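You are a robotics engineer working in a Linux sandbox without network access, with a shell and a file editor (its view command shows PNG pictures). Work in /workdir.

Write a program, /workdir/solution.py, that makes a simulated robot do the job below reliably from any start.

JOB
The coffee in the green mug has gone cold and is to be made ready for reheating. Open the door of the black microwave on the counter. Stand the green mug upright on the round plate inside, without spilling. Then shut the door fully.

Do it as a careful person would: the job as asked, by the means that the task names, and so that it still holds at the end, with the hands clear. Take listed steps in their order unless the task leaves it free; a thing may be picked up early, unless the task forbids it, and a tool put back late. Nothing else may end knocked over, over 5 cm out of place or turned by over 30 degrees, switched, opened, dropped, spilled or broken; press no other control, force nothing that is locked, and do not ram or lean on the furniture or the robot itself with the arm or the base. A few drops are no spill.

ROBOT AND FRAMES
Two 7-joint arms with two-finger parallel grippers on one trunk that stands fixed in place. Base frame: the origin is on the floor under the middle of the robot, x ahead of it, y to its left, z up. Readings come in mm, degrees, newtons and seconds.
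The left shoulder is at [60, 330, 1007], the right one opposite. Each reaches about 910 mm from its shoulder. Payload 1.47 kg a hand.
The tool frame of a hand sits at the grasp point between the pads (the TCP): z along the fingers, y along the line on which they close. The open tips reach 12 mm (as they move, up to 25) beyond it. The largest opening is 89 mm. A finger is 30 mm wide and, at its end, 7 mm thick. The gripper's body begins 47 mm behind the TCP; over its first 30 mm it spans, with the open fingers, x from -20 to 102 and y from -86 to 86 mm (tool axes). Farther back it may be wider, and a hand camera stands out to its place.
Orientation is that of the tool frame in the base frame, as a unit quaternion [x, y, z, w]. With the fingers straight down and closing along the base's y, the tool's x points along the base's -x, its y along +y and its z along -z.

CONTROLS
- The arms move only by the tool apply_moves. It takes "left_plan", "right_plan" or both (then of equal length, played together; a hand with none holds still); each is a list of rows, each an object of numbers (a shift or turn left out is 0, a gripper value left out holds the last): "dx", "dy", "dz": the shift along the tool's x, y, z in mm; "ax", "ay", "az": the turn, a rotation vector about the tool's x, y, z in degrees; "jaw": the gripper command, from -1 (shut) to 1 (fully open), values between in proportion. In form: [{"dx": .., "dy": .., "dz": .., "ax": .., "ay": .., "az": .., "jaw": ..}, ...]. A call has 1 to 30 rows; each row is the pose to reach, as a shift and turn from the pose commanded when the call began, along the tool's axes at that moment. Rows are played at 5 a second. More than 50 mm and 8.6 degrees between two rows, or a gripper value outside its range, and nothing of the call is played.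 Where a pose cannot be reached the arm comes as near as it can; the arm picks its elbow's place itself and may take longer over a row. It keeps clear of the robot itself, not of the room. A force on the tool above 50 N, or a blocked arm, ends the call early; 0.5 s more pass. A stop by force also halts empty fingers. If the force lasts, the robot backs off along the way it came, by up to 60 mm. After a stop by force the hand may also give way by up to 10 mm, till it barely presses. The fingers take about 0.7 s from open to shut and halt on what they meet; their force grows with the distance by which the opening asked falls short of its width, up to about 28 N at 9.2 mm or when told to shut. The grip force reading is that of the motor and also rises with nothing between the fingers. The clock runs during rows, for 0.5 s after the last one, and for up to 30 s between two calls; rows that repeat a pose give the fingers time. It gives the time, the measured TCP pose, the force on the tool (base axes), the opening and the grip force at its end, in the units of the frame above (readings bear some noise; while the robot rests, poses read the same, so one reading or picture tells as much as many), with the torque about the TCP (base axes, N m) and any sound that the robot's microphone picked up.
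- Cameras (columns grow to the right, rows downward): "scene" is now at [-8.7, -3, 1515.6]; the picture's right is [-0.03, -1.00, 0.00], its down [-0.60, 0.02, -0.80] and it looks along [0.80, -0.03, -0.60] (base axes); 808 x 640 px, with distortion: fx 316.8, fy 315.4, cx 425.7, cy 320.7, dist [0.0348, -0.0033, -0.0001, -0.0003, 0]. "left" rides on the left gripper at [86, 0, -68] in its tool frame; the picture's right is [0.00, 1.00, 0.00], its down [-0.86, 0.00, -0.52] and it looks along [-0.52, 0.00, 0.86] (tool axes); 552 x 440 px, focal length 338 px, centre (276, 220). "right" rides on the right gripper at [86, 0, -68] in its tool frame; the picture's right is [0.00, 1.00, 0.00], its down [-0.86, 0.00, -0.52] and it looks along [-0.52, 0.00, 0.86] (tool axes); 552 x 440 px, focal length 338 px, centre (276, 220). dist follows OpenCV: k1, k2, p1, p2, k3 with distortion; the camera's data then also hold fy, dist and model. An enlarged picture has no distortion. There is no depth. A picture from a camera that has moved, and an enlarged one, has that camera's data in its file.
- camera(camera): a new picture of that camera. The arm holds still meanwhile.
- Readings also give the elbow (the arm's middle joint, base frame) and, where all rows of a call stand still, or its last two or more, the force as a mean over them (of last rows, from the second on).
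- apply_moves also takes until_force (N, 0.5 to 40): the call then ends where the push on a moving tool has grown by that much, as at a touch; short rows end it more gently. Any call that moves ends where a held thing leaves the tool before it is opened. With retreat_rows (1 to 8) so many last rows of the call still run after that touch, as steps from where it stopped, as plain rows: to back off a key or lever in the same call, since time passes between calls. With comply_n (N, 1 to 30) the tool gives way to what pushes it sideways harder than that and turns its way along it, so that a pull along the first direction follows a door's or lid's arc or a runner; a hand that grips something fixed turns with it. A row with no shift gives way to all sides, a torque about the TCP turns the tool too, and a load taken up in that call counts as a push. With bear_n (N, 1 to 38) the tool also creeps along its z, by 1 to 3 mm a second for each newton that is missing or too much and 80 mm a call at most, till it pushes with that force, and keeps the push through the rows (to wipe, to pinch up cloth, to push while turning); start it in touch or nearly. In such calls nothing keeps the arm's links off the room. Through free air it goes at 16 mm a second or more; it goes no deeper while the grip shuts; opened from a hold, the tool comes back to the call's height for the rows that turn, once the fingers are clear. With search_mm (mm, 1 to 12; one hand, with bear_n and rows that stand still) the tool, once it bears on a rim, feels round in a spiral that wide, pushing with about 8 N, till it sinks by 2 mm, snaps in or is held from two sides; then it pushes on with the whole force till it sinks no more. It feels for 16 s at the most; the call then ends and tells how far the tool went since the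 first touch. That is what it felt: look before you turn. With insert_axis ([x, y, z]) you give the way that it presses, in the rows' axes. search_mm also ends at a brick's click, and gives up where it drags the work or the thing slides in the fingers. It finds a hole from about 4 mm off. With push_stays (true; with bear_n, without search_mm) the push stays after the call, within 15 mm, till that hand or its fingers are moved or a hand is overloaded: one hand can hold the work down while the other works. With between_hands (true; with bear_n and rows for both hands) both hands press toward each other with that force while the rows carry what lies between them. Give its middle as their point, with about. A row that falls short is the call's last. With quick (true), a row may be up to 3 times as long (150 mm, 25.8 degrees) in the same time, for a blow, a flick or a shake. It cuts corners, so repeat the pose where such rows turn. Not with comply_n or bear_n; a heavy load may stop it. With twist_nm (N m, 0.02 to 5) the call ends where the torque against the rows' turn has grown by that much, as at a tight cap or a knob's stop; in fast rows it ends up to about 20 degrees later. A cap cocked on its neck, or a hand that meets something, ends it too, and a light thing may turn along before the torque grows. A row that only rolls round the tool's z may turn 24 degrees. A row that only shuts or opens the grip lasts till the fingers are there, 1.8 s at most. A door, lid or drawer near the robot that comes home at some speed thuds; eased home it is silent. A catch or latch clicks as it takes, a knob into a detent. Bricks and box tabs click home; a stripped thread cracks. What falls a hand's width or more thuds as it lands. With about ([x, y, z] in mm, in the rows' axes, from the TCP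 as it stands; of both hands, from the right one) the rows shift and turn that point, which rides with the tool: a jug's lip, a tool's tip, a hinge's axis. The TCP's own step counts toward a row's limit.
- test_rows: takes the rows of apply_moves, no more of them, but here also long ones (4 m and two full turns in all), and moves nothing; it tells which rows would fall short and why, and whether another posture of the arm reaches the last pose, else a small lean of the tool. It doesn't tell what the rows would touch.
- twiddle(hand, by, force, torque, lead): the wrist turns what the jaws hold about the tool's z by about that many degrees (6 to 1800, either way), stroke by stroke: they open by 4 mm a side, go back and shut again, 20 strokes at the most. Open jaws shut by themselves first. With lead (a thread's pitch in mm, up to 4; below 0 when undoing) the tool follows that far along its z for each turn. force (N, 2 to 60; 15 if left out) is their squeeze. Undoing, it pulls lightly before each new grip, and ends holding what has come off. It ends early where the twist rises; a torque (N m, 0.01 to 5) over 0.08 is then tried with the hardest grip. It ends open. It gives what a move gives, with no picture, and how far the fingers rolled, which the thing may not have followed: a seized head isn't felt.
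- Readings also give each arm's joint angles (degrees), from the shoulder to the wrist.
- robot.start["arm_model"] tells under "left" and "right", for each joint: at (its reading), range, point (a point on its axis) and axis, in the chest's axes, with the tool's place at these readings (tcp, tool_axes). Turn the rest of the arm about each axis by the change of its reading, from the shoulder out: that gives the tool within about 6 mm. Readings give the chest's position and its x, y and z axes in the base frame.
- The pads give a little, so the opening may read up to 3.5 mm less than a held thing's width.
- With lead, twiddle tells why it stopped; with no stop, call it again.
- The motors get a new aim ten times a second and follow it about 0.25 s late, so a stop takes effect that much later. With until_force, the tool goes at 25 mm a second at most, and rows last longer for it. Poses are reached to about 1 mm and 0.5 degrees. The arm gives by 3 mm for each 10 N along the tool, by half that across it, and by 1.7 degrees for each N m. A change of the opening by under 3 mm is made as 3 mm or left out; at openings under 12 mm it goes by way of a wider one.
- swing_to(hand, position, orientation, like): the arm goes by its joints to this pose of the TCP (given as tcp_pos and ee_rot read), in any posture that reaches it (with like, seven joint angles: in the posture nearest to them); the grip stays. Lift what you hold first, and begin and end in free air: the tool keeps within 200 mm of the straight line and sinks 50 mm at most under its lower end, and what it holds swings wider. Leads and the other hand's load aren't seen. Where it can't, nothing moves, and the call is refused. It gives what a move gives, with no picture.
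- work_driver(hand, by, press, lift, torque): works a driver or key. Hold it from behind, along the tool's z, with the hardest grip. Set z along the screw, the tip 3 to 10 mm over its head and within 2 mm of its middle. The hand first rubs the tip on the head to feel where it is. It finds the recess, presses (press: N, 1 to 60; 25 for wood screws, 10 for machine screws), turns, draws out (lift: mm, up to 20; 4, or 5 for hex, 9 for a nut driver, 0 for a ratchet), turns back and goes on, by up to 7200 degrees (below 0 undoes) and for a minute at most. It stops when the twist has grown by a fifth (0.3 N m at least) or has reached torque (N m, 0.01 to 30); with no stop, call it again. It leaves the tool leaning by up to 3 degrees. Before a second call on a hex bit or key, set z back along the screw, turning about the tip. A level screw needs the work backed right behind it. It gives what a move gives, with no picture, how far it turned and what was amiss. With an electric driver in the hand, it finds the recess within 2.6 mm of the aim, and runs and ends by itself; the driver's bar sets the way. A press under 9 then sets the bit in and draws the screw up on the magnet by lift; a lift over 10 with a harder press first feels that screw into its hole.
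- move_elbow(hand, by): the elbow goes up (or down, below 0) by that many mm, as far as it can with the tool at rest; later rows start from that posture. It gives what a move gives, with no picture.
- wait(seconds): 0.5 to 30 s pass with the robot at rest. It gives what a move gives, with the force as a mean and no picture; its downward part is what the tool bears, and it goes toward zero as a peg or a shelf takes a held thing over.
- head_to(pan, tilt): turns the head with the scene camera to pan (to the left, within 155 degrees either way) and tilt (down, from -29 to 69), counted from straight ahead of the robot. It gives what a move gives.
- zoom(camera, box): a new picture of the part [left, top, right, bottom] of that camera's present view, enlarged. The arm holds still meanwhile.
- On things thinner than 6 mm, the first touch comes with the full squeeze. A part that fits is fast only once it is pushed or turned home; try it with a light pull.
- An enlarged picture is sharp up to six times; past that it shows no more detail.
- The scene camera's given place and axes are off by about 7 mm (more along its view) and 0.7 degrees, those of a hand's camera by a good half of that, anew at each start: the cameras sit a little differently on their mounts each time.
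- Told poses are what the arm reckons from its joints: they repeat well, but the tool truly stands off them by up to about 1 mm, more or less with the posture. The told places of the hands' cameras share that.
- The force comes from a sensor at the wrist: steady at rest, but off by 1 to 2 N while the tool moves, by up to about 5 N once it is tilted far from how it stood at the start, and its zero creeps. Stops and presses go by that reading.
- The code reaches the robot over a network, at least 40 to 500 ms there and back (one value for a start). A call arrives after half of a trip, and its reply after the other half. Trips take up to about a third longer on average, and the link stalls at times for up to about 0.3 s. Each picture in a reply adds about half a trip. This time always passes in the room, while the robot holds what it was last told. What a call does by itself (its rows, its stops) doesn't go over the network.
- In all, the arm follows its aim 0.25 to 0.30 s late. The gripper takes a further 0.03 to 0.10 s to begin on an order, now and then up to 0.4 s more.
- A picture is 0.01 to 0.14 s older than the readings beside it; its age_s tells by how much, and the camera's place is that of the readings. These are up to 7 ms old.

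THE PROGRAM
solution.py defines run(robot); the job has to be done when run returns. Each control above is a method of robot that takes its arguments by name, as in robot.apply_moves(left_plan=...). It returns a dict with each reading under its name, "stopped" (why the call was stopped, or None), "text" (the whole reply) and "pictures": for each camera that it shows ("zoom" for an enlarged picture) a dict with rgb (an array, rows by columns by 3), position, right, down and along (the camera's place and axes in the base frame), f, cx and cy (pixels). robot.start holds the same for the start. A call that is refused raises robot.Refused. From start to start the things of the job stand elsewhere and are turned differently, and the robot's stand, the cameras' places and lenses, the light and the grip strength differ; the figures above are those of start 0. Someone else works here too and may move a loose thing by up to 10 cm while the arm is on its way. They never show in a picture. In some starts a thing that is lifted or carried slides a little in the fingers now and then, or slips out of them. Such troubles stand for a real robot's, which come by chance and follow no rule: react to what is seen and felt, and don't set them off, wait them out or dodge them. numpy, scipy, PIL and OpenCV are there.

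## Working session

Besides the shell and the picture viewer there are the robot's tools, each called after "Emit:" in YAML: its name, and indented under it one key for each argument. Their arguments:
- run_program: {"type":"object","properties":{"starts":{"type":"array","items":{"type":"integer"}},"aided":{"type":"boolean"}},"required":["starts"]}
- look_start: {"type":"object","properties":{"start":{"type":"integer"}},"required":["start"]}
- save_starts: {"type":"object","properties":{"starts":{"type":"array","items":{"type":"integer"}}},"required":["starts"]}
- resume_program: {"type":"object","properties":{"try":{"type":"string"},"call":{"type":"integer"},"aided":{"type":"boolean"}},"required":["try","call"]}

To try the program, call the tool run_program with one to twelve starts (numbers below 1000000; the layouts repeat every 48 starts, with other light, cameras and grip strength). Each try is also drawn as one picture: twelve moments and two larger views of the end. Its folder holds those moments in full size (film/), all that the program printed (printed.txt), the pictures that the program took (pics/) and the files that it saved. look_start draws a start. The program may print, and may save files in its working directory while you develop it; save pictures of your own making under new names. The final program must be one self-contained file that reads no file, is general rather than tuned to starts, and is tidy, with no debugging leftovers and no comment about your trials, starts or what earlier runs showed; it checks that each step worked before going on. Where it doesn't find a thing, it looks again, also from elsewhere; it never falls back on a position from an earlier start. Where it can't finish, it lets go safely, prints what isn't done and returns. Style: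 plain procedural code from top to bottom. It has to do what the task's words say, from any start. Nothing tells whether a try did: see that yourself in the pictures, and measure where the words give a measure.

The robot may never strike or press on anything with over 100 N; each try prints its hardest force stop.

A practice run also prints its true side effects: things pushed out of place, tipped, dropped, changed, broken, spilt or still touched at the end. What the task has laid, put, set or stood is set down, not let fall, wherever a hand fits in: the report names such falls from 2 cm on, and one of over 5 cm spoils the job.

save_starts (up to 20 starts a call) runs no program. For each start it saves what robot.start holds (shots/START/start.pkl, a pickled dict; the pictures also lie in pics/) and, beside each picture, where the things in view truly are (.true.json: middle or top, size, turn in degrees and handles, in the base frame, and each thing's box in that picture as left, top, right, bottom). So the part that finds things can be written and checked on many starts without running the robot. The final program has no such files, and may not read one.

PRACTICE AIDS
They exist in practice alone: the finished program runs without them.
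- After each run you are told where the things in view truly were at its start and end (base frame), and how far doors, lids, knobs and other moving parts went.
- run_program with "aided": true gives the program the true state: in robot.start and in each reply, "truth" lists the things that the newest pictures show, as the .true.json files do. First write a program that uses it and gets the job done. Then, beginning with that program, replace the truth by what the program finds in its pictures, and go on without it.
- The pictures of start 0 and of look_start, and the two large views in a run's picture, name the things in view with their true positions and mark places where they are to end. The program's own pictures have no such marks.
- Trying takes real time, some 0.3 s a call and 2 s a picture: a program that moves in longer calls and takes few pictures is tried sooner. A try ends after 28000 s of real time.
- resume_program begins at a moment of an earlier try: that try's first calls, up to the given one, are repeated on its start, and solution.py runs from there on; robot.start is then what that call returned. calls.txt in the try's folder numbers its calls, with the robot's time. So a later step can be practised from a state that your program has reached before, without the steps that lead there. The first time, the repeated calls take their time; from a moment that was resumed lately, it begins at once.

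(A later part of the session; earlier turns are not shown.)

Emit:
run_program:
  starts: [11,59,107,155,203,251,299,347,395,443,491,539]
  aided: true

```text
start 11: the program ran to its end; ended at 37 s after 29 calls; force stops 0; side effects: none; picture: runs/007_start11/film.png
truly, at the start (base frame, mm): microwave door middle [548.0, -94.0, 1041.0], turned to 0.0 degrees (shut 0.0, open 100.0); mug middle [584.0, 314.0, 947.0], turned 122.0 degrees; microwave power dial middle [520.0, -324.0, 1094.0], turned to 180.0 degrees (shut 0.0, open 180.0); microwave timer dial middle [520.0, -324.0, 997.0], turned to 0.0 degrees (shut 0.0, open 300.0); microwave turntable middle [713.0, -103.0, 948.0], turned to 0.0 degrees (shut 0.0, open 90.0)
truly, at the end (base frame, mm): microwave door middle [548.0, -94.0, 1041.0], turned to 0.0 degrees (shut 0.0, open 100.0); mug middle [585.0, 314.0, 947.0], turned 122.0 degrees; microwave power dial middle [520.0, -324.0, 1094.0], turned to 180.0 degrees (shut 0.0, open 180.0); microwave timer dial middle [520.0, -324.0, 997.0], turned to 0.0 degrees (shut 0.0, open 300.0); coffee machine middle [932.0, 500.0, 1047.0], turned -90.0 degrees; microwave turntable middle [713.0, -103.0, 948.0], turned to 0.0 degrees (shut 0.0, open 90.0)
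truly, parts that move: microwave door turns from 0 (shut) to 100 (open) degrees: 0 at the start, 0 to 0 on the way, 0 at the end; microwave power dial turns from 0 (shut) to 180 (open) degrees: 180 at the start, 180 to 180 on the way, 180 at the end; microwave timer dial turns from 0 (shut) to 300 (open) degrees: 0 at the start, 0 to 0 on the way, 0 at the end; microwave turntable turns from 0 (shut) to 90 (open) degrees: 0 at the start, 0 to 0 on the way, 0 at the end; coffee machine switch turns from -7 (shut) to 7 (open) degrees: -7 at the start, -7 to -7 on the way, -7 at the end; coffee machine lid turns from 0 (shut) to 100 (open) degrees: -0 at the start, -0 to -0 on the way, -0 at the end
moved [[0.0, 0.0, 0.0], [0.0, 0.0, 0.0]]
grip 76.8 27.8
17.8 [0, 0, 10] rel ([-0.0, 1.0, -18.0], 0) w 76.8 dFz -3.7 None ['head pan, tilt: [4.3, 49.9]']
19.3 [0, 0, 50] rel ([-0.0, 0.0, -18.0], 0) w 76.8 dFz -3.7 None ['head pan, tilt: [4.3, 49.9]']
21.2 [0, 0, 150] rel ([-1.0, 0.0, -18.0], 0) w 76.8 dFz -4.0 None ['head pan, tilt: [4.3, 49.9]']
23.7 [-80, 0, 280] rel ([-0.0, 0.0, -18.0], 0) w 76.8 dFz -3.4 None ['head pan, tilt: [4.3, 49.9]']
26.2 [-150, -150, 280] rel ([0.0, 0.0, -18.0], 0) w 76.8 dFz -3.5 None ['head pan, tilt: [4.3, 49.9]']
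28.3 [-80, 0, 280] rel ([-0.0, -0.0, -18.0], 0) w 76.8 dFz -3.9 None ['head pan, tilt: [4.3, 49.9]']
30.2 [0, 0, 100] rel ([-0.0, 0.0, -18.0], 0) w 76.8 dFz -3.8 None ['head pan, tilt: [4.3, 49.9]']
31.9 [0, 0, 10] rel ([-0.0, -1.0, -23.0], 1) w 76.8 dFz -3.4 None ['head pan, tilt: [4.3, 49.9]']
[594.2, 298.4, 969.5] [-0.2, 0.4, -2.1] stopped in row 5 (left hand): the force on the tool changed by as much as was asked; the commanded pose now lies on the row's line, as far along as the tool got

start 59: the program ran to its end; ended at 40 s after 29 calls; force stops 0; side effects: none; picture: runs/007_start59/film.png
truly, at the start (base frame, mm): microwave door middle [548.0, -94.0, 1041.0], turned to 0.0 degrees (shut 0.0, open 100.0); mug middle [584.0, 314.0, 947.0], turned 122.0 degrees; microwave power dial middle [520.0, -324.0, 1094.0], turned to 180.0 degrees (shut 0.0, open 180.0); microwave timer dial middle [520.0, -324.0, 997.0], turned to 0.0 degrees (shut 0.0, open 300.0)
truly, at the end (base frame, mm): microwave door middle [548.0, -94.0, 1041.0], turned to 0.0 degrees (shut 0.0, open 100.0); mug middle [585.0, 314.0, 947.0], turned 122.0 degrees; microwave power dial middle [520.0, -324.0, 1094.0], turned to 180.0 degrees (shut 0.0, open 180.0); microwave timer dial middle [520.0, -324.0, 997.0], turned to 0.0 degrees (shut 0.0, open 300.0); coffee machine middle [932.0, 500.0, 1047.0], turned -90.0 degrees; microwave turntable middle [713.0, -103.0, 948.0], turned to 0.0 degrees (shut 0.0, open 90.0)
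truly, parts that move: microwave door turns from 0 (shut) to 100 (open) degrees: 0 at the start, 0 to 0 on the way, 0 at the end; microwave power dial turns from 0 (shut) to 180 (open) degrees: 180 at the start, 180 to 180 on the way, 180 at the end; microwave timer dial turns from 0 (shut) to 300 (open) degrees: 0 at the start, 0 to 0 on the way, 0 at the end; coffee machine switch turns from -7 (shut) to 7 (open) degrees: -7 at the start, -7 to -7 on the way, -7 at the end; coffee machine lid turns from 0 (shut) to 100 (open) degrees: -0 at the start, -0 to -0 on the way, -0 at the end; microwave turntable turns from 0 (shut) to 90 (open) degrees: 0 at the start, 0 to 0 on the way, 0 at the end
moved [[0.0, 0.0, 0.0], [0.0, 0.0, 0.0]]
grip 76.8 27.7
18.8 [0, 0, 10] rel ([1.0, -0.0, -18.0], 0) w 76.8 dFz -4.0 None ['head pan, tilt: [6.3, 48.9]']
20.5 [0, 0, 50] rel ([-0.0, -0.0, -19.0], 0) w 76.8 dFz -3.9 None ['head pan, tilt: [6.3, 48.9]']
22.3 [0, 0, 150] rel ([0.0, -0.0, -19.0], 0) w 76.8 dFz -4.0 None ['head pan, tilt: [6.3, 48.9]']
24.7 [-80, 0, 280] rel ([1.0, -1.0, -19.0], 0) w 76.8 dFz -4.3 None ['head pan, tilt: [6.3, 48.9]']
27.2 [-150, -150, 280] rel ([-0.0, 0.0, -18.0], 0) w 76.8 dFz -4.0 None ['head pan, tilt: [6.3, 48.9]']
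29.9 [-80, 0, 280] rel ([0.0, 0.0, -18.0], 0) w 76.8 dFz -4.4 None ['head pan, tilt: [6.3, 48.9]']
32.5 [0, 0, 100] rel ([1.0, -1.0, -19.0], 0) w 76.8 dFz -3.7 None ['head pan, tilt: [6.3, 48.9]']
34.2 [0, 0, 10] rel ([1.0, -0.0, -19.0], 1) w 76.8 dFz -3.6 None ['head pan, tilt: [6.3, 48.9]']
[594.4, 298.3, 966.7] [-0.1, 0.2, -1.9] stopped in row 6 (left hand): the force on the tool changed by as much as was asked; the commanded pose now lies on the row's line, as far along as the tool got

start 107: the program ran to its end; ended at 46 s after 29 calls; force stops 0; side effects: none; picture: runs/007_start107/film.png
truly, at the start (base frame, mm): microwave door middle [548.0, -94.0, 1041.0], turned to 0.0 degrees (shut 0.0, open 100.0); mug middle [584.0, 314.0, 947.0], turned 122.0 degrees; microwave timer dial middle [520.0, -323.0, 997.0], turned to 0.0 degrees (shut 0.0, open 300.0); microwave turntable middle [713.0, -102.0, 948.0], turned to 0.0 degrees (shut 0.0, open 90.0)
truly, at the end (base frame, mm): microwave door middle [548.0, -94.0, 1041.0], turned to 0.0 degrees (shut 0.0, open 100.0); mug middle [584.0, 313.0, 947.0], turned 122.0 degrees; microwave power dial middle [520.0, -323.0, 1094.0], turned to 180.0 degrees (shut 0.0, open 180.0); microwave timer dial middle [520.0, -323.0, 997.0], turned to 0.0 degrees (shut 0.0, open 300.0); coffee machine middle [932.0, 500.0, 1047.0], turned -90.0 degrees; microwave turntable middle [713.0, -102.0, 948.0], turned to 0.0 degrees (shut 0.0, open 90.0)
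truly, parts that move: microwave door turns from 0 (shut) to 100 (open) degrees: 0 at the start, 0 to 0 on the way, 0 at the end; microwave timer dial turns from 0 (shut) to 300 (open) degrees: 0 at the start, 0 to 0 on the way, 0 at the end; microwave turntable turns from 0 (shut) to 90 (open) degrees: 0 at the start, 0 to 0 on the way, 0 at the end; coffee machine lid turns from 0 (shut) to 100 (open) degrees: -0 at the start, -0 to -0 on the way, -0 at the end; coffee machine switch turns from -7 (shut) to 7 (open) degrees: -7 at the start, -7 to -7 on the way, -7 at the end; microwave power dial turns from 0 (shut) to 180 (open) degrees: 180 at the start, 180 to 180 on the way, 180 at the end
moved [[0.0, 0.0, 0.0], [0.0, 0.0, 0.0]]
grip 76.8 27.4
20.9 [0, 0, 10] rel ([-0.0, 1.0, -19.0], 0) w 76.8 dFz -3.9 None ['head pan, tilt: [2.9, 43.3]']
23.2 [0, 0, 50] rel ([-0.0, 1.0, -18.0], 0) w 76.8 dFz -4.0 None ['head pan, tilt: [2.9, 43.3]']
25.6 [0, 0, 150] rel ([-1.0, -0.0, -18.0], 0) w 76.8 dFz -4.2 None ['head pan, tilt: [2.9, 43.3]']
28.6 [-80, 0, 280] rel ([-0.0, 1.0, -19.0], 0) w 76.8 dFz -4.2 None ['head pan, tilt: [2.9, 43.3]']
31.8 [-150, -150, 280] rel ([0.0, -0.0, -19.0], 0) w 76.8 dFz -3.9 None ['head pan, tilt: [2.9, 43.3]']
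34.1 [-80, 0, 280] rel ([0.0, 1.0, -19.0], 0) w 76.8 dFz -3.9 None ['head pan, tilt: [2.9, 43.3]']
37.3 [0, 0, 100] rel ([-0.0, 0.0, -18.0], 0) w 76.8 dFz -4.0 None ['head pan, tilt: [2.9, 43.3]']
39.6 [0, 0, 10] rel ([-0.0, -0.0, -18.0], 0) w 76.8 dFz -3.9 None ['head pan, tilt: [2.9, 43.3]']
[594.3, 297.1, 966.2] [0.1, 0.3, -2.6] stopped in row 6 (left hand): the force on the tool changed by as much as was asked; the commanded pose now lies on the row's line, as far along as the tool got

start 155: the program ran to its end; ended at 45 s after 29 calls; force stops 0; side effects: none; picture: runs/007_start155/film.png
truly, at the start (base frame, mm): microwave door middle [548.0, -94.0, 1041.0], turned to 0.0 degrees (shut 0.0, open 100.0); mug middle [584.0, 314.0, 947.0], turned 122.0 degrees; microwave power dial middle [520.0, -324.0, 1094.0], turned to 180.0 degrees (shut 0.0, open 180.0); microwave timer dial middle [520.0, -324.0, 997.0], turned to 0.0 degrees (shut 0.0, open 300.0); microwave turntable middle [713.0, -103.0, 948.0], turned to 0.0 degrees (shut 0.0, open 90.0)
truly, at the end (base frame, mm): microwave door middle [548.0, -94.0, 1041.0], turned to 0.0 degrees (shut 0.0, open 100.0); mug middle [584.0, 314.0, 947.0], turned 122.0 degrees; microwave plate top [713.0, -103.0, 952.0], turned -90.0 degrees; microwave power dial middle [520.0, -324.0, 1094.0], turned to 180.0 degrees (shut 0.0, open 180.0); microwave timer dial middle [520.0, -324.0, 997.0], turned to 0.0 degrees (shut 0.0, open 300.0); coffee machine middle [932.0, 500.0, 1047.0], turned -90.0 degrees; microwave turntable middle [713.0, -103.0, 948.0], turned to 0.0 degrees (shut 0.0, open 90.0)
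truly, parts that move: microwave door turns from 0 (shut) to 100 (open) degrees: 0 at the start, 0 to 0 on the way, 0 at the end; microwave power dial turns from 0 (shut) to 180 (open) degrees: 180 at the start, 180 to 180 on the way, 180 at the end; microwave timer dial turns from 0 (shut) to 300 (open) degrees: 0 at the start, 0 to 0 on the way, 0 at the end; microwave turntable turns from 0 (shut) to 90 (open) degrees: 0 at the start, 0 to 0 on the way, 0 at the end; coffee machine switch turns from -7 (shut) to 7 (open) degrees: -7 at the start, -7 to -7 on the way, -7 at the end; coffee machine lid turns from 0 (shut) to 100 (open) degrees: -0 at the start, -0 to -0 on the way, -0 at the end
moved [[0.0, 0.0, 0.0], [0.0, 0.0, 0.0]]
grip 76.8 27.8
20.8 [0, 0, 10] rel ([0.0, -0.0, -18.0], 0) w 76.8 dFz -4.2 None ['head pan, tilt: [-2.7, 42.8]']
23.1 [0, 0, 50] rel ([-0.0, -0.0, -18.0], 0) w 76.8 dFz -4.4 None ['head pan, tilt: [-2.7, 42.8]']
25.4 [0, 0, 150] rel ([-0.0, 0.0, -18.0], 0) w 76.8 dFz -4.2 None ['head pan, tilt: [-2.7, 42.8]']
28.4 [-80, 0, 280] rel ([-0.0, -0.0, -18.0], 0) w 76.8 dFz -4.0 None ['head pan, tilt: [-2.7, 42.8]']
31.5 [-150, -150, 280] rel ([-1.0, -0.0, -18.0], 0) w 76.8 dFz -4.3 None ['head pan, tilt: [-2.7, 42.8]']
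33.9 [-80, 0, 280] rel ([-0.0, -0.0, -17.0], 0) w 76.8 dFz -4.1 None ['head pan, tilt: [-2.7, 42.8]']
36.4 [0, 0, 100] rel ([0.0, -0.0, -18.0], 0) w 76.8 dFz -4.2 None ['head pan, tilt: [-2.7, 42.8]']
38.7 [0, 0, 10] rel ([-0.0, -0.0, -19.0], 0) w 76.8 dFz -3.4 None ['head pan, tilt: [-2.7, 42.8]']
[594.1, 298.0, 965.4] [0.1, -0.3, -2.4] stopped in row 7 (left hand): the force on the tool changed by as much as was asked; the commanded pose now lies on the row's line, as far along as the tool got

start 203: the program ran to its end; ended at 36 s after 29 calls; force stops 0; side effects: none; picture: runs/007_start203/film.png
truly, at the start (base frame, mm): microwave door middle [548.0, -94.0, 1041.0], turned to 0.0 degrees (shut 0.0, open 100.0); mug middle [584.0, 314.0, 947.0], turned 122.0 degrees; microwave plate top [713.0, -102.0, 952.0], turned -90.0 degrees; microwave power dial middle [520.0, -323.0, 1094.0], turned to 180.0 degrees (shut 0.0, open 180.0); microwave timer dial middle [520.0, -323.0, 997.0], turned to 0.0 degrees (shut 0.0, open 300.0); microwave turntable middle [713.0, -102.0, 948.0], turned to 0.0 degrees (shut 0.0, open 90.0)
truly, at the end (base frame, mm): microwave door middle [548.0, -94.0, 1041.0], turned to 0.0 degrees (shut 0.0, open 100.0); mug middle [584.0, 313.0, 947.0], turned 122.0 degrees; microwave power dial middle [520.0, -323.0, 1094.0], turned to 180.0 degrees (shut 0.0, open 180.0); microwave timer dial middle [520.0, -323.0, 997.0], turned to 0.0 degrees (shut 0.0, open 300.0); coffee machine middle [932.0, 500.0, 1047.0], turned -90.0 degrees; microwave turntable middle [713.0, -102.0, 948.0], turned to 0.0 degrees (shut 0.0, open 90.0)
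truly, parts that move: microwave door turns from 0 (shut) to 100 (open) degrees: 0 at the start, 0 to 0 on the way, 0 at the end; microwave power dial turns from 0 (shut) to 180 (open) degrees: 180 at the start, 180 to 180 on the way, 180 at the end; microwave timer dial turns from 0 (shut) to 300 (open) degrees: 0 at the start, 0 to 0 on the way, 0 at the end; microwave turntable turns from 0 (shut) to 90 (open) degrees: 0 at the start, 0 to 0 on the way, 0 at the end; coffee machine lid turns from 0 (shut) to 100 (open) degrees: -0 at the start, -0 to -0 on the way, -0 at the end; coffee machine switch turns from -7 (shut) to 7 (open) degrees: -7 at the start, -7 to -7 on the way, -7 at the end
moved [[0.0, 0.0, 0.0], [0.0, 0.0, 0.0]]
grip 77.0 27.7
17.8 [0, 0, 10] rel ([-0.0, 1.0, -19.0], 0) w 77.0 dFz -4.6 None ['head pan, tilt: [0.7, 47.7]']
19.3 [0, 0, 50] rel ([-1.0, 0.0, -19.0], 0) w 77.0 dFz -4.2 None ['head pan, tilt: [0.7, 47.7]']
21.2 [0, 0, 150] rel ([-1.0, 1.0, -18.0], 0) w 77.0 dFz -4.6 None ['head pan, tilt: [0.7, 47.7]']
23.6 [-80, 0, 280] rel ([1.0, 0.0, -26.0], 1) w 77.3 dFz -4.5 None ['head pan, tilt: [0.6, 47.7]']
26.1 [-150, -150, 280] rel ([0.0, -0.0, -27.0], 1) w 77.3 dFz -4.4 None ['head pan, tilt: [0.7, 47.7]']
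27.8 [-80, 0, 280] rel ([0.0, 1.0, -27.0], 2) w 77.3 dFz -4.1 None ['head pan, tilt: [0.6, 47.7]']
29.7 [0, 0, 100] rel ([0.0, 0.0, -26.0], 1) w 77.3 dFz -4.5 None ['head pan, tilt: [0.7, 47.7]']
31.4 [0, 0, 10] rel ([0.0, -0.0, -27.0], 1) w 77.3 dFz -4.3 None ['head pan, tilt: [0.7, 47.7]']
[593.9, 298.1, 974.0] [0.0, -0.1, -2.4] stopped in row 4 (left hand): the force on the tool changed by as much as was asked; the commanded pose now lies on the row's line, as far along as the tool got

start 251: the program ran to its end; ended at 39 s after 29 calls; force stops 0; side effects: none; picture: runs/007_start251/film.png
truly, at the start (base frame, mm): microwave door middle [548.0, -94.0, 1041.0], turned to 0.0 degrees (shut 0.0, open 100.0); mug middle [584.0, 314.0, 947.0], turned 122.0 degrees; microwave power dial middle [520.0, -324.0, 1094.0], turned to 180.0 degrees (shut 0.0, open 180.0); microwave timer dial middle [520.0, -324.0, 997.0], turned to 0.0 degrees (shut 0.0, open 300.0); microwave turntable middle [713.0, -103.0, 948.0], turned to 0.0 degrees (shut 0.0, open 90.0)
truly, at the end (base frame, mm): microwave door middle [548.0, -94.0, 1041.0], turned to 0.0 degrees (shut 0.0, open 100.0); mug middle [585.0, 313.0, 947.0], turned 122.0 degrees; microwave power dial middle [520.0, -324.0, 1094.0], turned to 180.0 degrees (shut 0.0, open 180.0); microwave timer dial middle [520.0, -324.0, 997.0], turned to 0.0 degrees (shut 0.0, open 300.0); coffee machine middle [932.0, 500.0, 1047.0], turned -90.0 degrees; microwave turntable middle [713.0, -103.0, 948.0], turned to 0.0 degrees (shut 0.0, open 90.0)
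truly, parts that move: microwave door turns from 0 (shut) to 100 (open) degrees: 0 at the start, 0 to 0 on the way, 0 at the end; microwave power dial turns from 0 (shut) to 180 (open) degrees: 180 at the start, 180 to 180 on the way, 180 at the end; microwave timer dial turns from 0 (shut) to 300 (open) degrees: 0 at the start, 0 to 0 on the way, 0 at the end; microwave turntable turns from 0 (shut) to 90 (open) degrees: 0 at the start, 0 to 0 on the way, 0 at the end; coffee machine switch turns from -7 (shut) to 7 (open) degrees: -7 at the start, -7 to -7 on the way, -7 at the end; coffee machine lid turns from 0 (shut) to 100 (open) degrees: -0 at the start, -0 to -0 on the way, -0 at the end
moved [[0.0, 0.0, 0.0], [0.0, 0.0, 0.0]]
grip 76.9 27.7
19.1 [0, 0, 10] rel ([1.0, -0.0, -19.0], 1) w 76.9 dFz -4.1 None ['head pan, tilt: [-6.6, 52.5]']
21.1 [0, 0, 50] rel ([1.0, -1.0, -20.0], 0) w 76.9 dFz -4.2 None ['head pan, tilt: [-6.6, 52.5]']
23.3 [0, 0, 150] rel ([1.0, -0.0, -19.0], 0) w 76.9 dFz -4.5 None ['head pan, tilt: [-6.6, 52.5]']
25.9 [-80, 0, 280] rel ([1.0, -1.0, -20.0], 0) w 76.9 dFz -4.0 None ['head pan, tilt: [-6.6, 52.5]']
28.7 [-150, -150, 280] rel ([1.0, -1.0, -27.0], 1) w 77.1 dFz -4.2 None ['head pan, tilt: [-6.6, 52.5]']
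30.7 [-80, 0, 280] rel ([1.0, -1.0, -31.0], 2) w 77.1 dFz -4.2 None ['head pan, tilt: [-6.6, 52.5]']
32.9 [0, 0, 100] rel ([1.0, -2.0, -34.0], 2) w 77.1 dFz -4.3 None ['head pan, tilt: [-6.6, 52.5]']
34.9 [0, 0, 10] rel ([1.0, -1.0, -33.0], 1) w 77.1 dFz 4.2 None ['head pan, tilt: [-6.6, 52.5]']
[595.0, 297.1, 980.3] [-0.1, 0.2, -3.2] stopped in row 3 (left hand): the force on the tool changed by as much as was asked; the commanded pose now lies on the row's line, as far along as the tool got

start 299: the program ran to its end; ended at 39 s after 29 calls; force stops 0; side effects: none; picture: runs/007_start299/film.png
truly, at the start (base frame, mm): microwave door middle [548.0, -94.0, 1041.0], turned to 0.0 degrees (shut 0.0, open 100.0); mug middle [584.0, 314.0, 947.0], turned 122.0 degrees; microwave power dial middle [520.0, -324.0, 1094.0], turned to 180.0 degrees (shut 0.0, open 180.0); microwave timer dial middle [520.0, -324.0, 997.0], turned to 0.0 degrees (shut 0.0, open 300.0)
truly, at the end (base frame, mm): microwave door middle [548.0, -94.0, 1041.0], turned to 0.0 degrees (shut 0.0, open 100.0); mug middle [584.0, 313.0, 947.0], turned 122.0 degrees; microwave power dial middle [520.0, -324.0, 1094.0], turned to 180.0 degrees (shut 0.0, open 180.0); microwave timer dial middle [520.0, -324.0, 997.0], turned to 0.0 degrees (shut 0.0, open 300.0); coffee machine middle [932.0, 500.0, 1047.0], turned -90.0 degrees; microwave turntable middle [713.0, -103.0, 948.0], turned to 0.0 degrees (shut 0.0, open 90.0)
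truly, parts that move: microwave door turns from 0 (shut) to 100 (open) degrees: 0 at the start, 0 to 0 on the way, 0 at the end; microwave power dial turns from 0 (shut) to 180 (open) degrees: 180 at the start, 180 to 180 on the way, 180 at the end; microwave timer dial turns from 0 (shut) to 300 (open) degrees: 0 at the start, 0 to 0 on the way, 0 at the end; coffee machine lid turns from 0 (shut) to 100 (open) degrees: -0 at the start, -0 to -0 on the way, -0 at the end; microwave turntable turns from 0 (shut) to 90 (open) degrees: 0 at the start, 0 to 0 on the way, 0 at the end; coffee machine switch turns from -7 (shut) to 7 (open) degrees: -7 at the start, -7 to -7 on the way, -7 at the end
moved [[0.0, 0.0, 0.0], [0.0, 0.0, 0.0]]
grip 76.8 27.3
19.4 [0, 0, 10] rel ([1.0, -1.0, -30.0], 0) w 77.2 dFz 2.3 None ['head pan, tilt: [8.0, 43.9]']
21.1 [0, 0, 50] rel ([1.0, -2.0, -30.0], 0) w 77.2 dFz -4.0 None ['head pan, tilt: [8.0, 43.9]']
23.2 [0, 0, 150] rel ([0.0, -1.0, -30.0], 1) w 77.2 dFz -4.3 None ['head pan, tilt: [8.0, 43.9]']
25.7 [-80, 0, 280] rel ([0.0, -2.0, -30.0], 0) w 77.2 dFz -4.1 None ['head pan, tilt: [8.0, 43.9]']
28.5 [-150, -150, 280] rel ([0.0, -1.0, -30.0], 1) w 77.2 dFz -4.4 None ['head pan, tilt: [8.0, 43.9]']
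30.4 [-80, 0, 280] rel ([1.0, -1.0, -30.0], 0) w 77.2 dFz -3.9 None ['head pan, tilt: [8.0, 43.9]']
32.5 [0, 0, 100] rel ([1.0, -1.0, -30.0], 0) w 77.2 dFz -4.3 None ['head pan, tilt: [8.0, 43.9]']
34.4 [0, 0, 10] rel ([-0.0, -1.0, -30.0], 0) w 77.2 dFz 0.1 None ['head pan, tilt: [8.0, 43.9]']
[593.6, 298.3, 977.6] [-0.4, 0.2, -2.3] stopped in row 3 (left hand): the force on the tool changed by as much as was asked; the commanded pose now lies on the row's line, as far along as the tool got

start 347: the program ran to its end; ended at 37 s after 29 calls; force stops 0; side effects: none; picture: runs/007_start347/film.png
truly, at the start (base frame, mm): microwave door middle [548.0, -94.0, 1041.0], turned to 0.0 degrees (shut 0.0, open 100.0); mug middle [584.0, 314.0, 947.0], turned 122.0 degrees; microwave power dial middle [520.0, -323.0, 1094.0], turned to 180.0 degrees (shut 0.0, open 180.0); microwave timer dial middle [520.0, -323.0, 997.0], turned to 0.0 degrees (shut 0.0, open 300.0); microwave turntable middle [713.0, -102.0, 948.0], turned to 0.0 degrees (shut 0.0, open 90.0)
truly, at the end (base frame, mm): microwave door middle [548.0, -94.0, 1041.0], turned to 0.0 degrees (shut 0.0, open 100.0); mug middle [585.0, 313.0, 947.0], turned 122.0 degrees; microwave power dial middle [520.0, -323.0, 1094.0], turned to 180.0 degrees (shut 0.0, open 180.0); microwave timer dial middle [520.0, -323.0, 997.0], turned to 0.0 degrees (shut 0.0, open 300.0); coffee machine lid middle [938.0, 501.0, 1206.0], turned to -0.0 degrees (shut 0.0, open 100.0); coffee machine middle [932.0, 500.0, 1047.0], turned -90.0 degrees; microwave turntable middle [713.0, -102.0, 948.0], turned to 0.0 degrees (shut 0.0, open 90.0)
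truly, parts that move: microwave door turns from 0 (shut) to 100 (open) degrees: 0 at the start, 0 to 0 on the way, 0 at the end; microwave power dial turns from 0 (shut) to 180 (open) degrees: 180 at the start, 180 to 180 on the way, 180 at the end; microwave timer dial turns from 0 (shut) to 300 (open) degrees: 0 at the start, 0 to 0 on the way, 0 at the end; microwave turntable turns from 0 (shut) to 90 (open) degrees: 0 at the start, 0 to 0 on the way, 0 at the end; coffee machine lid turns from 0 (shut) to 100 (open) degrees: -0 at the start, -0 to -0 on the way, -0 at the end; coffee machine switch turns from -7 (shut) to 7 (open) degrees: -7 at the start, -7 to -7 on the way, -7 at the end
moved [[0.0, 0.0, 0.0], [0.0, 0.0, 0.0]]
grip 76.6 27.8
18.5 [0, 0, 10] rel ([-1.0, 0.0, -18.0], 0) w 76.6 dFz -3.3 None ['head pan, tilt: [-3.0, 40.7]']
20.1 [0, 0, 50] rel ([-1.0, -0.0, -19.0], 0) w 76.6 dFz -3.5 None ['head pan, tilt: [-3.0, 40.7]']
22.4 [0, 0, 150] rel ([-0.0, -0.0, -17.0], 0) w 76.6 dFz -4.2 None ['head pan, tilt: [-3.0, 40.7]']
24.8 [-80, 0, 280] rel ([-1.0, 0.0, -18.0], 0) w 76.6 dFz -3.9 None ['head pan, tilt: [-3.0, 40.7]']
27.4 [-150, -150, 280] rel ([-1.0, 0.0, -19.0], 0) w 76.6 dFz -3.8 None ['head pan, tilt: [-3.0, 40.7]']
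29.4 [-80, 0, 280] rel ([-0.0, 1.0, -26.0], 1) w 77.3 dFz -3.9 None ['head pan, tilt: [-3.0, 40.7]']
31.3 [0, 0, 100] rel ([-1.0, -0.0, -27.0], 1) w 77.3 dFz -3.5 None ['head pan, tilt: [-3.0, 40.7]']
33.1 [0, 0, 10] rel ([-1.0, -1.0, -27.0], 1) w 77.3 dFz -3.5 None ['head pan, tilt: [-3.0, 40.7]']
[594.7, 297.6, 973.7] [-0.1, -0.2, -2.2] stopped in row 3 (left hand): the force on the tool changed by as much as was asked; the commanded pose now lies on the row's line, as far along as the tool got

start 395: the program ran to its end; ended at 38 s after 29 calls; force stops 0; side effects: none; picture: runs/007_start395/film.png
truly, at the start (base frame, mm): microwave door middle [548.0, -94.0, 1041.0], turned to 0.0 degrees (shut 0.0, open 100.0); mug middle [584.0, 314.0, 947.0], turned 122.0 degrees; microwave power dial middle [520.0, -323.0, 1094.0], turned to 180.0 degrees (shut 0.0, open 180.0); microwave timer dial middle [520.0, -323.0, 997.0], turned to 0.0 degrees (shut 0.0, open 300.0)
truly, at the end (base frame, mm): microwave door middle [548.0, -94.0, 1041.0], turned to 0.0 degrees (shut 0.0, open 100.0); mug middle [584.0, 315.0, 947.0], turned 122.0 degrees; microwave power dial middle [520.0, -323.0, 1094.0], turned to 180.0 degrees (shut 0.0, open 180.0); microwave timer dial middle [520.0, -323.0, 997.0], turned to 0.0 degrees (shut 0.0, open 300.0); coffee machine middle [932.0, 500.0, 1047.0], turned -90.0 degrees; microwave turntable middle [713.0, -102.0, 948.0], turned to 0.0 degrees (shut 0.0, open 90.0)
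truly, parts that move: microwave door turns from 0 (shut) to 100 (open) degrees: 0 at the start, 0 to 0 on the way, 0 at the end; microwave power dial turns from 0 (shut) to 180 (open) degrees: 180 at the start, 180 to 180 on the way, 180 at the end; microwave timer dial turns from 0 (shut) to 300 (open) degrees: 0 at the start, 0 to 0 on the way, 0 at the end; coffee machine switch turns from -7 (shut) to 7 (open) degrees: -7 at the start, -7 to -7 on the way, -7 at the end; coffee machine lid turns from 0 (shut) to 100 (open) degrees: -0 at the start, -0 to -0 on the way, -0 at the end; microwave turntable turns from 0 (shut) to 90 (open) degrees: 0 at the start, 0 to 0 on the way, 0 at the end
moved [[0.0, 0.0, 0.0], [0.0, 0.0, 0.0]]
grip 76.9 27.5
18.0 [0, 0, 10] rel ([-0.0, 1.0, -18.0], 0) w 76.9 dFz -3.7 None ['head pan, tilt: [0.2, 48.4]']
19.7 [0, 0, 50] rel ([-1.0, 1.0, -18.0], 0) w 76.9 dFz -4.0 None ['head pan, tilt: [0.2, 48.4]']
21.3 [0, 0, 150] rel ([-0.0, 1.0, -18.0], 0) w 76.9 dFz -3.9 None ['head pan, tilt: [0.2, 48.4]']
23.6 [-80, 0, 280] rel ([-0.0, 0.0, -18.0], 0) w 76.9 dFz -4.2 None ['head pan, tilt: [0.2, 48.4]']
26.1 [-150, -150, 280] rel ([-0.0, 1.0, -18.0], 0) w 76.9 dFz -3.6 None ['head pan, tilt: [0.2, 48.4]']
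28.6 [-80, 0, 280] rel ([-0.0, 1.0, -17.0], 0) w 76.9 dFz -3.8 None ['head pan, tilt: [0.2, 48.4]']
30.4 [0, 0, 100] rel ([-0.0, 0.0, -18.0], 0) w 76.9 dFz -3.5 None ['head pan, tilt: [0.2, 48.4]']
32.9 [0, 0, 10] rel ([-0.0, 1.0, -18.0], 0) w 76.9 dFz -3.8 None ['head pan, tilt: [0.2, 48.4]']
[594.4, 298.0, 965.5] [-0.2, 0.2, -2.5] stopped in row 7 (left hand): the force on the tool changed by as much as was asked; the commanded pose now lies on the row's line, as far along as the tool got

start 443: the program ran to its end; ended at 39 s after 29 calls; force stops 0; side effects: none; picture: runs/007_start443/film.png
truly, at the start (base frame, mm): microwave door middle [548.0, -94.0, 1041.0], turned to 0.0 degrees (shut 0.0, open 100.0); mug middle [584.0, 314.0, 947.0], turned 122.0 degrees; microwave power dial middle [520.0, -324.0, 1094.0], turned to 180.0 degrees (shut 0.0, open 180.0); microwave timer dial middle [520.0, -324.0, 997.0], turned to 0.0 degrees (shut 0.0, open 300.0)
truly, at the end (base frame, mm): microwave door middle [548.0, -94.0, 1041.0], turned to 0.0 degrees (shut 0.0, open 100.0); mug middle [585.0, 314.0, 947.0], turned 122.0 degrees; microwave power dial middle [520.0, -324.0, 1094.0], turned to 180.0 degrees (shut 0.0, open 180.0); microwave timer dial middle [520.0, -324.0, 997.0], turned to 0.0 degrees (shut 0.0, open 300.0); coffee machine middle [932.0, 500.0, 1047.0], turned -90.0 degrees; microwave turntable middle [713.0, -103.0, 948.0], turned to 0.0 degrees (shut 0.0, open 90.0)
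truly, parts that move: microwave door turns from 0 (shut) to 100 (open) degrees: 0 at the start, 0 to 0 on the way, 0 at the end; microwave power dial turns from 0 (shut) to 180 (open) degrees: 180 at the start, 180 to 180 on the way, 180 at the end; microwave timer dial turns from 0 (shut) to 300 (open) degrees: 0 at the start, 0 to 0 on the way, 0 at the end; microwave turntable turns from 0 (shut) to 90 (open) degrees: 0 at the start, 0 to 0 on the way, 0 at the end; coffee machine switch turns from -7 (shut) to 7 (open) degrees: -7 at the start, -7 to -7 on the way, -7 at the end
moved [[0.0, 0.0, 0.0], [0.0, 0.0, 0.0]]
grip 76.8 28.2
18.8 [0, 0, 10] rel ([0.0, 0.0, -18.0], 0) w 76.8 dFz -4.1 None ['head pan, tilt: [-0.8, 51.6]']
20.5 [0, 0, 50] rel ([0.0, 0.0, -19.0], 0) w 76.8 dFz -4.3 None ['head pan, tilt: [-0.8, 51.6]']
22.6 [0, 0, 150] rel ([0.0, -0.0, -18.0], 0) w 76.8 dFz -4.1 None ['head pan, tilt: [-0.8, 51.6]']
25.1 [-80, 0, 280] rel ([-0.0, 0.0, -18.0], 1) w 76.8 dFz -4.3 None ['head pan, tilt: [-0.8, 51.6]']
27.8 [-150, -150, 280] rel ([1.0, -1.0, -19.0], 0) w 76.8 dFz -4.1 None ['head pan, tilt: [-0.8, 51.6]']
29.9 [-80, 0, 280] rel ([1.0, -1.0, -19.0], 0) w 76.8 dFz -4.3 None ['head pan, tilt: [-0.8, 51.6]']
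31.8 [0, 0, 100] rel ([1.0, -0.0, -19.0], 0) w 76.8 dFz -4.1 None ['head pan, tilt: [-0.8, 51.6]']
33.7 [0, 0, 10] rel ([-0.0, 0.0, -19.0], 0) w 76.8 dFz -3.9 None ['head pan, tilt: [-0.8, 51.6]']
[594.4, 297.5, 966.5] [-0.3, -0.2, -1.9] stopped in row 6 (left hand): the force on the tool changed by as much as was asked; the commanded pose now lies on the row's line, as far along as the tool got

start 491: the program ran to its end; ended at 44 s after 29 calls; force stops 0; side effects: green mug is still touched; picture: runs/007_start491/film.png
truly, at the start (base frame, mm): microwave door middle [548.0, -94.0, 1041.0], turned to 0.0 degrees (shut 0.0, open 100.0); mug middle [584.0, 314.0, 947.0], turned 122.0 degrees; microwave power dial middle [520.0, -323.0, 1094.0], turned to 180.0 degrees (shut 0.0, open 180.0); microwave timer dial middle [520.0, -323.0, 997.0], turned to 0.0 degrees (shut 0.0, open 300.0); microwave turntable middle [713.0, -102.0, 948.0], turned to 0.0 degrees (shut 0.0, open 90.0)
truly, at the end (base frame, mm): microwave door middle [548.0, -94.0, 1041.0], turned to 0.0 degrees (shut 0.0, open 100.0); mug middle [586.0, 314.0, 1057.0], turned 112.0 degrees; microwave power dial middle [520.0, -323.0, 1094.0], turned to 180.0 degrees (shut 0.0, open 180.0); microwave timer dial middle [520.0, -323.0, 997.0], turned to 0.0 degrees (shut 0.0, open 300.0); coffee machine middle [932.0, 500.0, 1047.0], turned -90.0 degrees; microwave turntable middle [713.0, -102.0, 948.0], turned to 0.0 degrees (shut 0.0, open 90.0)
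truly, parts that move: microwave door turns from 0 (shut) to 100 (open) degrees: 0 at the start, 0 to 0 on the way, 0 at the end; microwave power dial turns from 0 (shut) to 180 (open) degrees: 180 at the start, 180 to 180 on the way, 180 at the end; microwave timer dial turns from 0 (shut) to 300 (open) degrees: 0 at the start, 0 to 0 on the way, 0 at the end; microwave turntable turns from 0 (shut) to 90 (open) degrees: 0 at the start, 0 to 0 on the way, 0 at the end; coffee machine switch turns from -7 (shut) to 7 (open) degrees: -7 at the start, -7 to -7 on the way, -7 at the end; coffee machine lid turns from 0 (shut) to 100 (open) degrees: -0 at the start, -0 to -0 on the way, -0 at the end
moved [[0.0, 0.0, 0.0], [0.0, 0.0, 0.0]]
grip 76.8 27.9
19.0 [0, 0, 10] rel ([1.0, -0.0, -19.0], 0) w 76.8 dFz -4.0 None ['head pan, tilt: [4.1, 42.3]']
20.7 [0, 0, 50] rel ([1.0, -0.0, -59.0], 0) w 78.0 dFz -3.9 None ['head pan, tilt: [4.1, 42.3]']
22.7 [0, 0, 150] rel ([1.0, 0.0, -145.0], 0) w 0.0 dFz -0.2 stopped in row 5 (left hand): the held thing left the tool; the commanded pose is now the measured one ['head pan, tilt: [4.1, 42.3]', 'stopped in row 5 (left hand): the held thing left the tool; the commanded pose is now the measured one']
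25.4 [-80, 0, 280] rel ([81.0, 1.0, -299.0], 0) w 0.0 dFz -0.1 None ['head pan, tilt: [4.1, 42.3]']
28.2 [-150, -150, 280] rel ([153.0, 151.0, -299.0], 0) w 0.0 dFz 0.0 None ['head pan, tilt: [4.1, 42.3]']
30.1 [-80, 0, 280] rel ([82.0, 3.0, -299.0], 0) w 0.0 dFz -0.3 None ['head pan, tilt: [4.1, 42.3]']
32.0 [0, 0, 100] rel ([2.0, -1.0, -119.0], 0) w 0.0 dFz 0.1 None ['head pan, tilt: [4.1, 42.3]']
34.1 [0, 0, 10] rel ([1.0, 3.0, -29.0], 0) w 0.0 dFz -0.2 None ['head pan, tilt: [4.1, 42.3]']
[594.1, 298.0, 963.4] [0.1, 0.0, -0.1] stopped in row 7 (left hand): the force on the tool changed by as much as was asked; the commanded pose now lies on the row's line, as far along as the tool got

start 539: the program ran to its end; ended at 40 s after 29 calls; force stops 0; side effects: none; picture: runs/007_start539/film.png
truly, at the start (base frame, mm): microwave door middle [548.0, -94.0, 1041.0], turned to 0.0 degrees (shut 0.0, open 100.0); mug middle [584.0, 314.0, 947.0], turned 122.0 degrees; microwave plate top [713.0, -103.0, 952.0], turned -90.0 degrees; microwave power dial middle [520.0, -324.0, 1094.0], turned to 180.0 degrees (shut 0.0, open 180.0); microwave timer dial middle [520.0, -324.0, 997.0], turned to 0.0 degrees (shut 0.0, open 300.0)
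truly, at the end (base frame, mm): microwave door middle [548.0, -94.0, 1041.0], turned to 0.0 degrees (shut 0.0, open 100.0); mug middle [585.0, 314.0, 947.0], turned 122.0 degrees; microwave power dial middle [520.0, -324.0, 1094.0], turned to 180.0 degrees (shut 0.0, open 180.0); microwave timer dial middle [520.0, -324.0, 997.0], turned to 0.0 degrees (shut 0.0, open 300.0); coffee machine middle [932.0, 500.0, 1047.0], turned -90.0 degrees; microwave turntable middle [713.0, -103.0, 948.0], turned to 0.0 degrees (shut 0.0, open 90.0)
truly, parts that move: microwave door turns from 0 (shut) to 100 (open) degrees: 0 at the start, 0 to 0 on the way, 0 at the end; microwave power dial turns from 0 (shut) to 180 (open) degrees: 180 at the start, 180 to 180 on the way, 180 at the end; microwave timer dial turns from 0 (shut) to 300 (open) degrees: 0 at the start, 0 to 0 on the way, 0 at the end; coffee machine lid turns from 0 (shut) to 100 (open) degrees: -0 at the start, -0 to -0 on the way, -0 at the end; microwave turntable turns from 0 (shut) to 90 (open) degrees: 0 at the start, 0 to 0 on the way, 0 at the end; coffee machine switch turns from -7 (shut) to 7 (open) degrees: -7 at the start, -7 to -7 on the way, -7 at the end
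moved [[0.0, 0.0, 0.0], [0.0, 0.0, 0.0]]
grip 76.8 28.1
19.1 [0, 0, 10] rel ([0.0, 1.0, -19.0], 0) w 76.8 dFz -3.8 None ['head pan, tilt: [6.2, 47.4]']
21.0 [0, 0, 50] rel ([1.0, 1.0, -19.0], 0) w 76.8 dFz -3.9 None ['head pan, tilt: [6.2, 47.4]']
23.0 [0, 0, 150] rel ([0.0, 1.0, -19.0], 1) w 76.8 dFz -3.8 None ['head pan, tilt: [6.2, 47.4]']
25.5 [-80, 0, 280] rel ([0.0, 1.0, -19.0], 0) w 76.8 dFz -4.0 None ['head pan, tilt: [6.2, 47.4]']
28.5 [-150, -150, 280] rel ([0.0, -0.0, -19.0], 0) w 76.8 dFz -3.9 None ['head pan, tilt: [6.2, 47.4]']
30.4 [-80, 0, 280] rel ([0.0, 1.0, -19.0], 0) w 76.8 dFz -4.2 None ['head pan, tilt: [6.2, 47.4]']
32.6 [0, 0, 100] rel ([0.0, 0.0, -18.0], 0) w 76.8 dFz -3.6 None ['head pan, tilt: [6.2, 47.4]']
34.7 [0, 0, 10] rel ([1.0, 0.0, -19.0], 0) w 76.8 dFz -4.1 None ['head pan, tilt: [6.2, 47.4]']
[594.7, 297.8, 966.7] [0.5, -0.4, -2.5] stopped in row 6 (left hand): the force on the tool changed by as much as was asked; the commanded pose now lies on the row's line, as far along as the tool got
```

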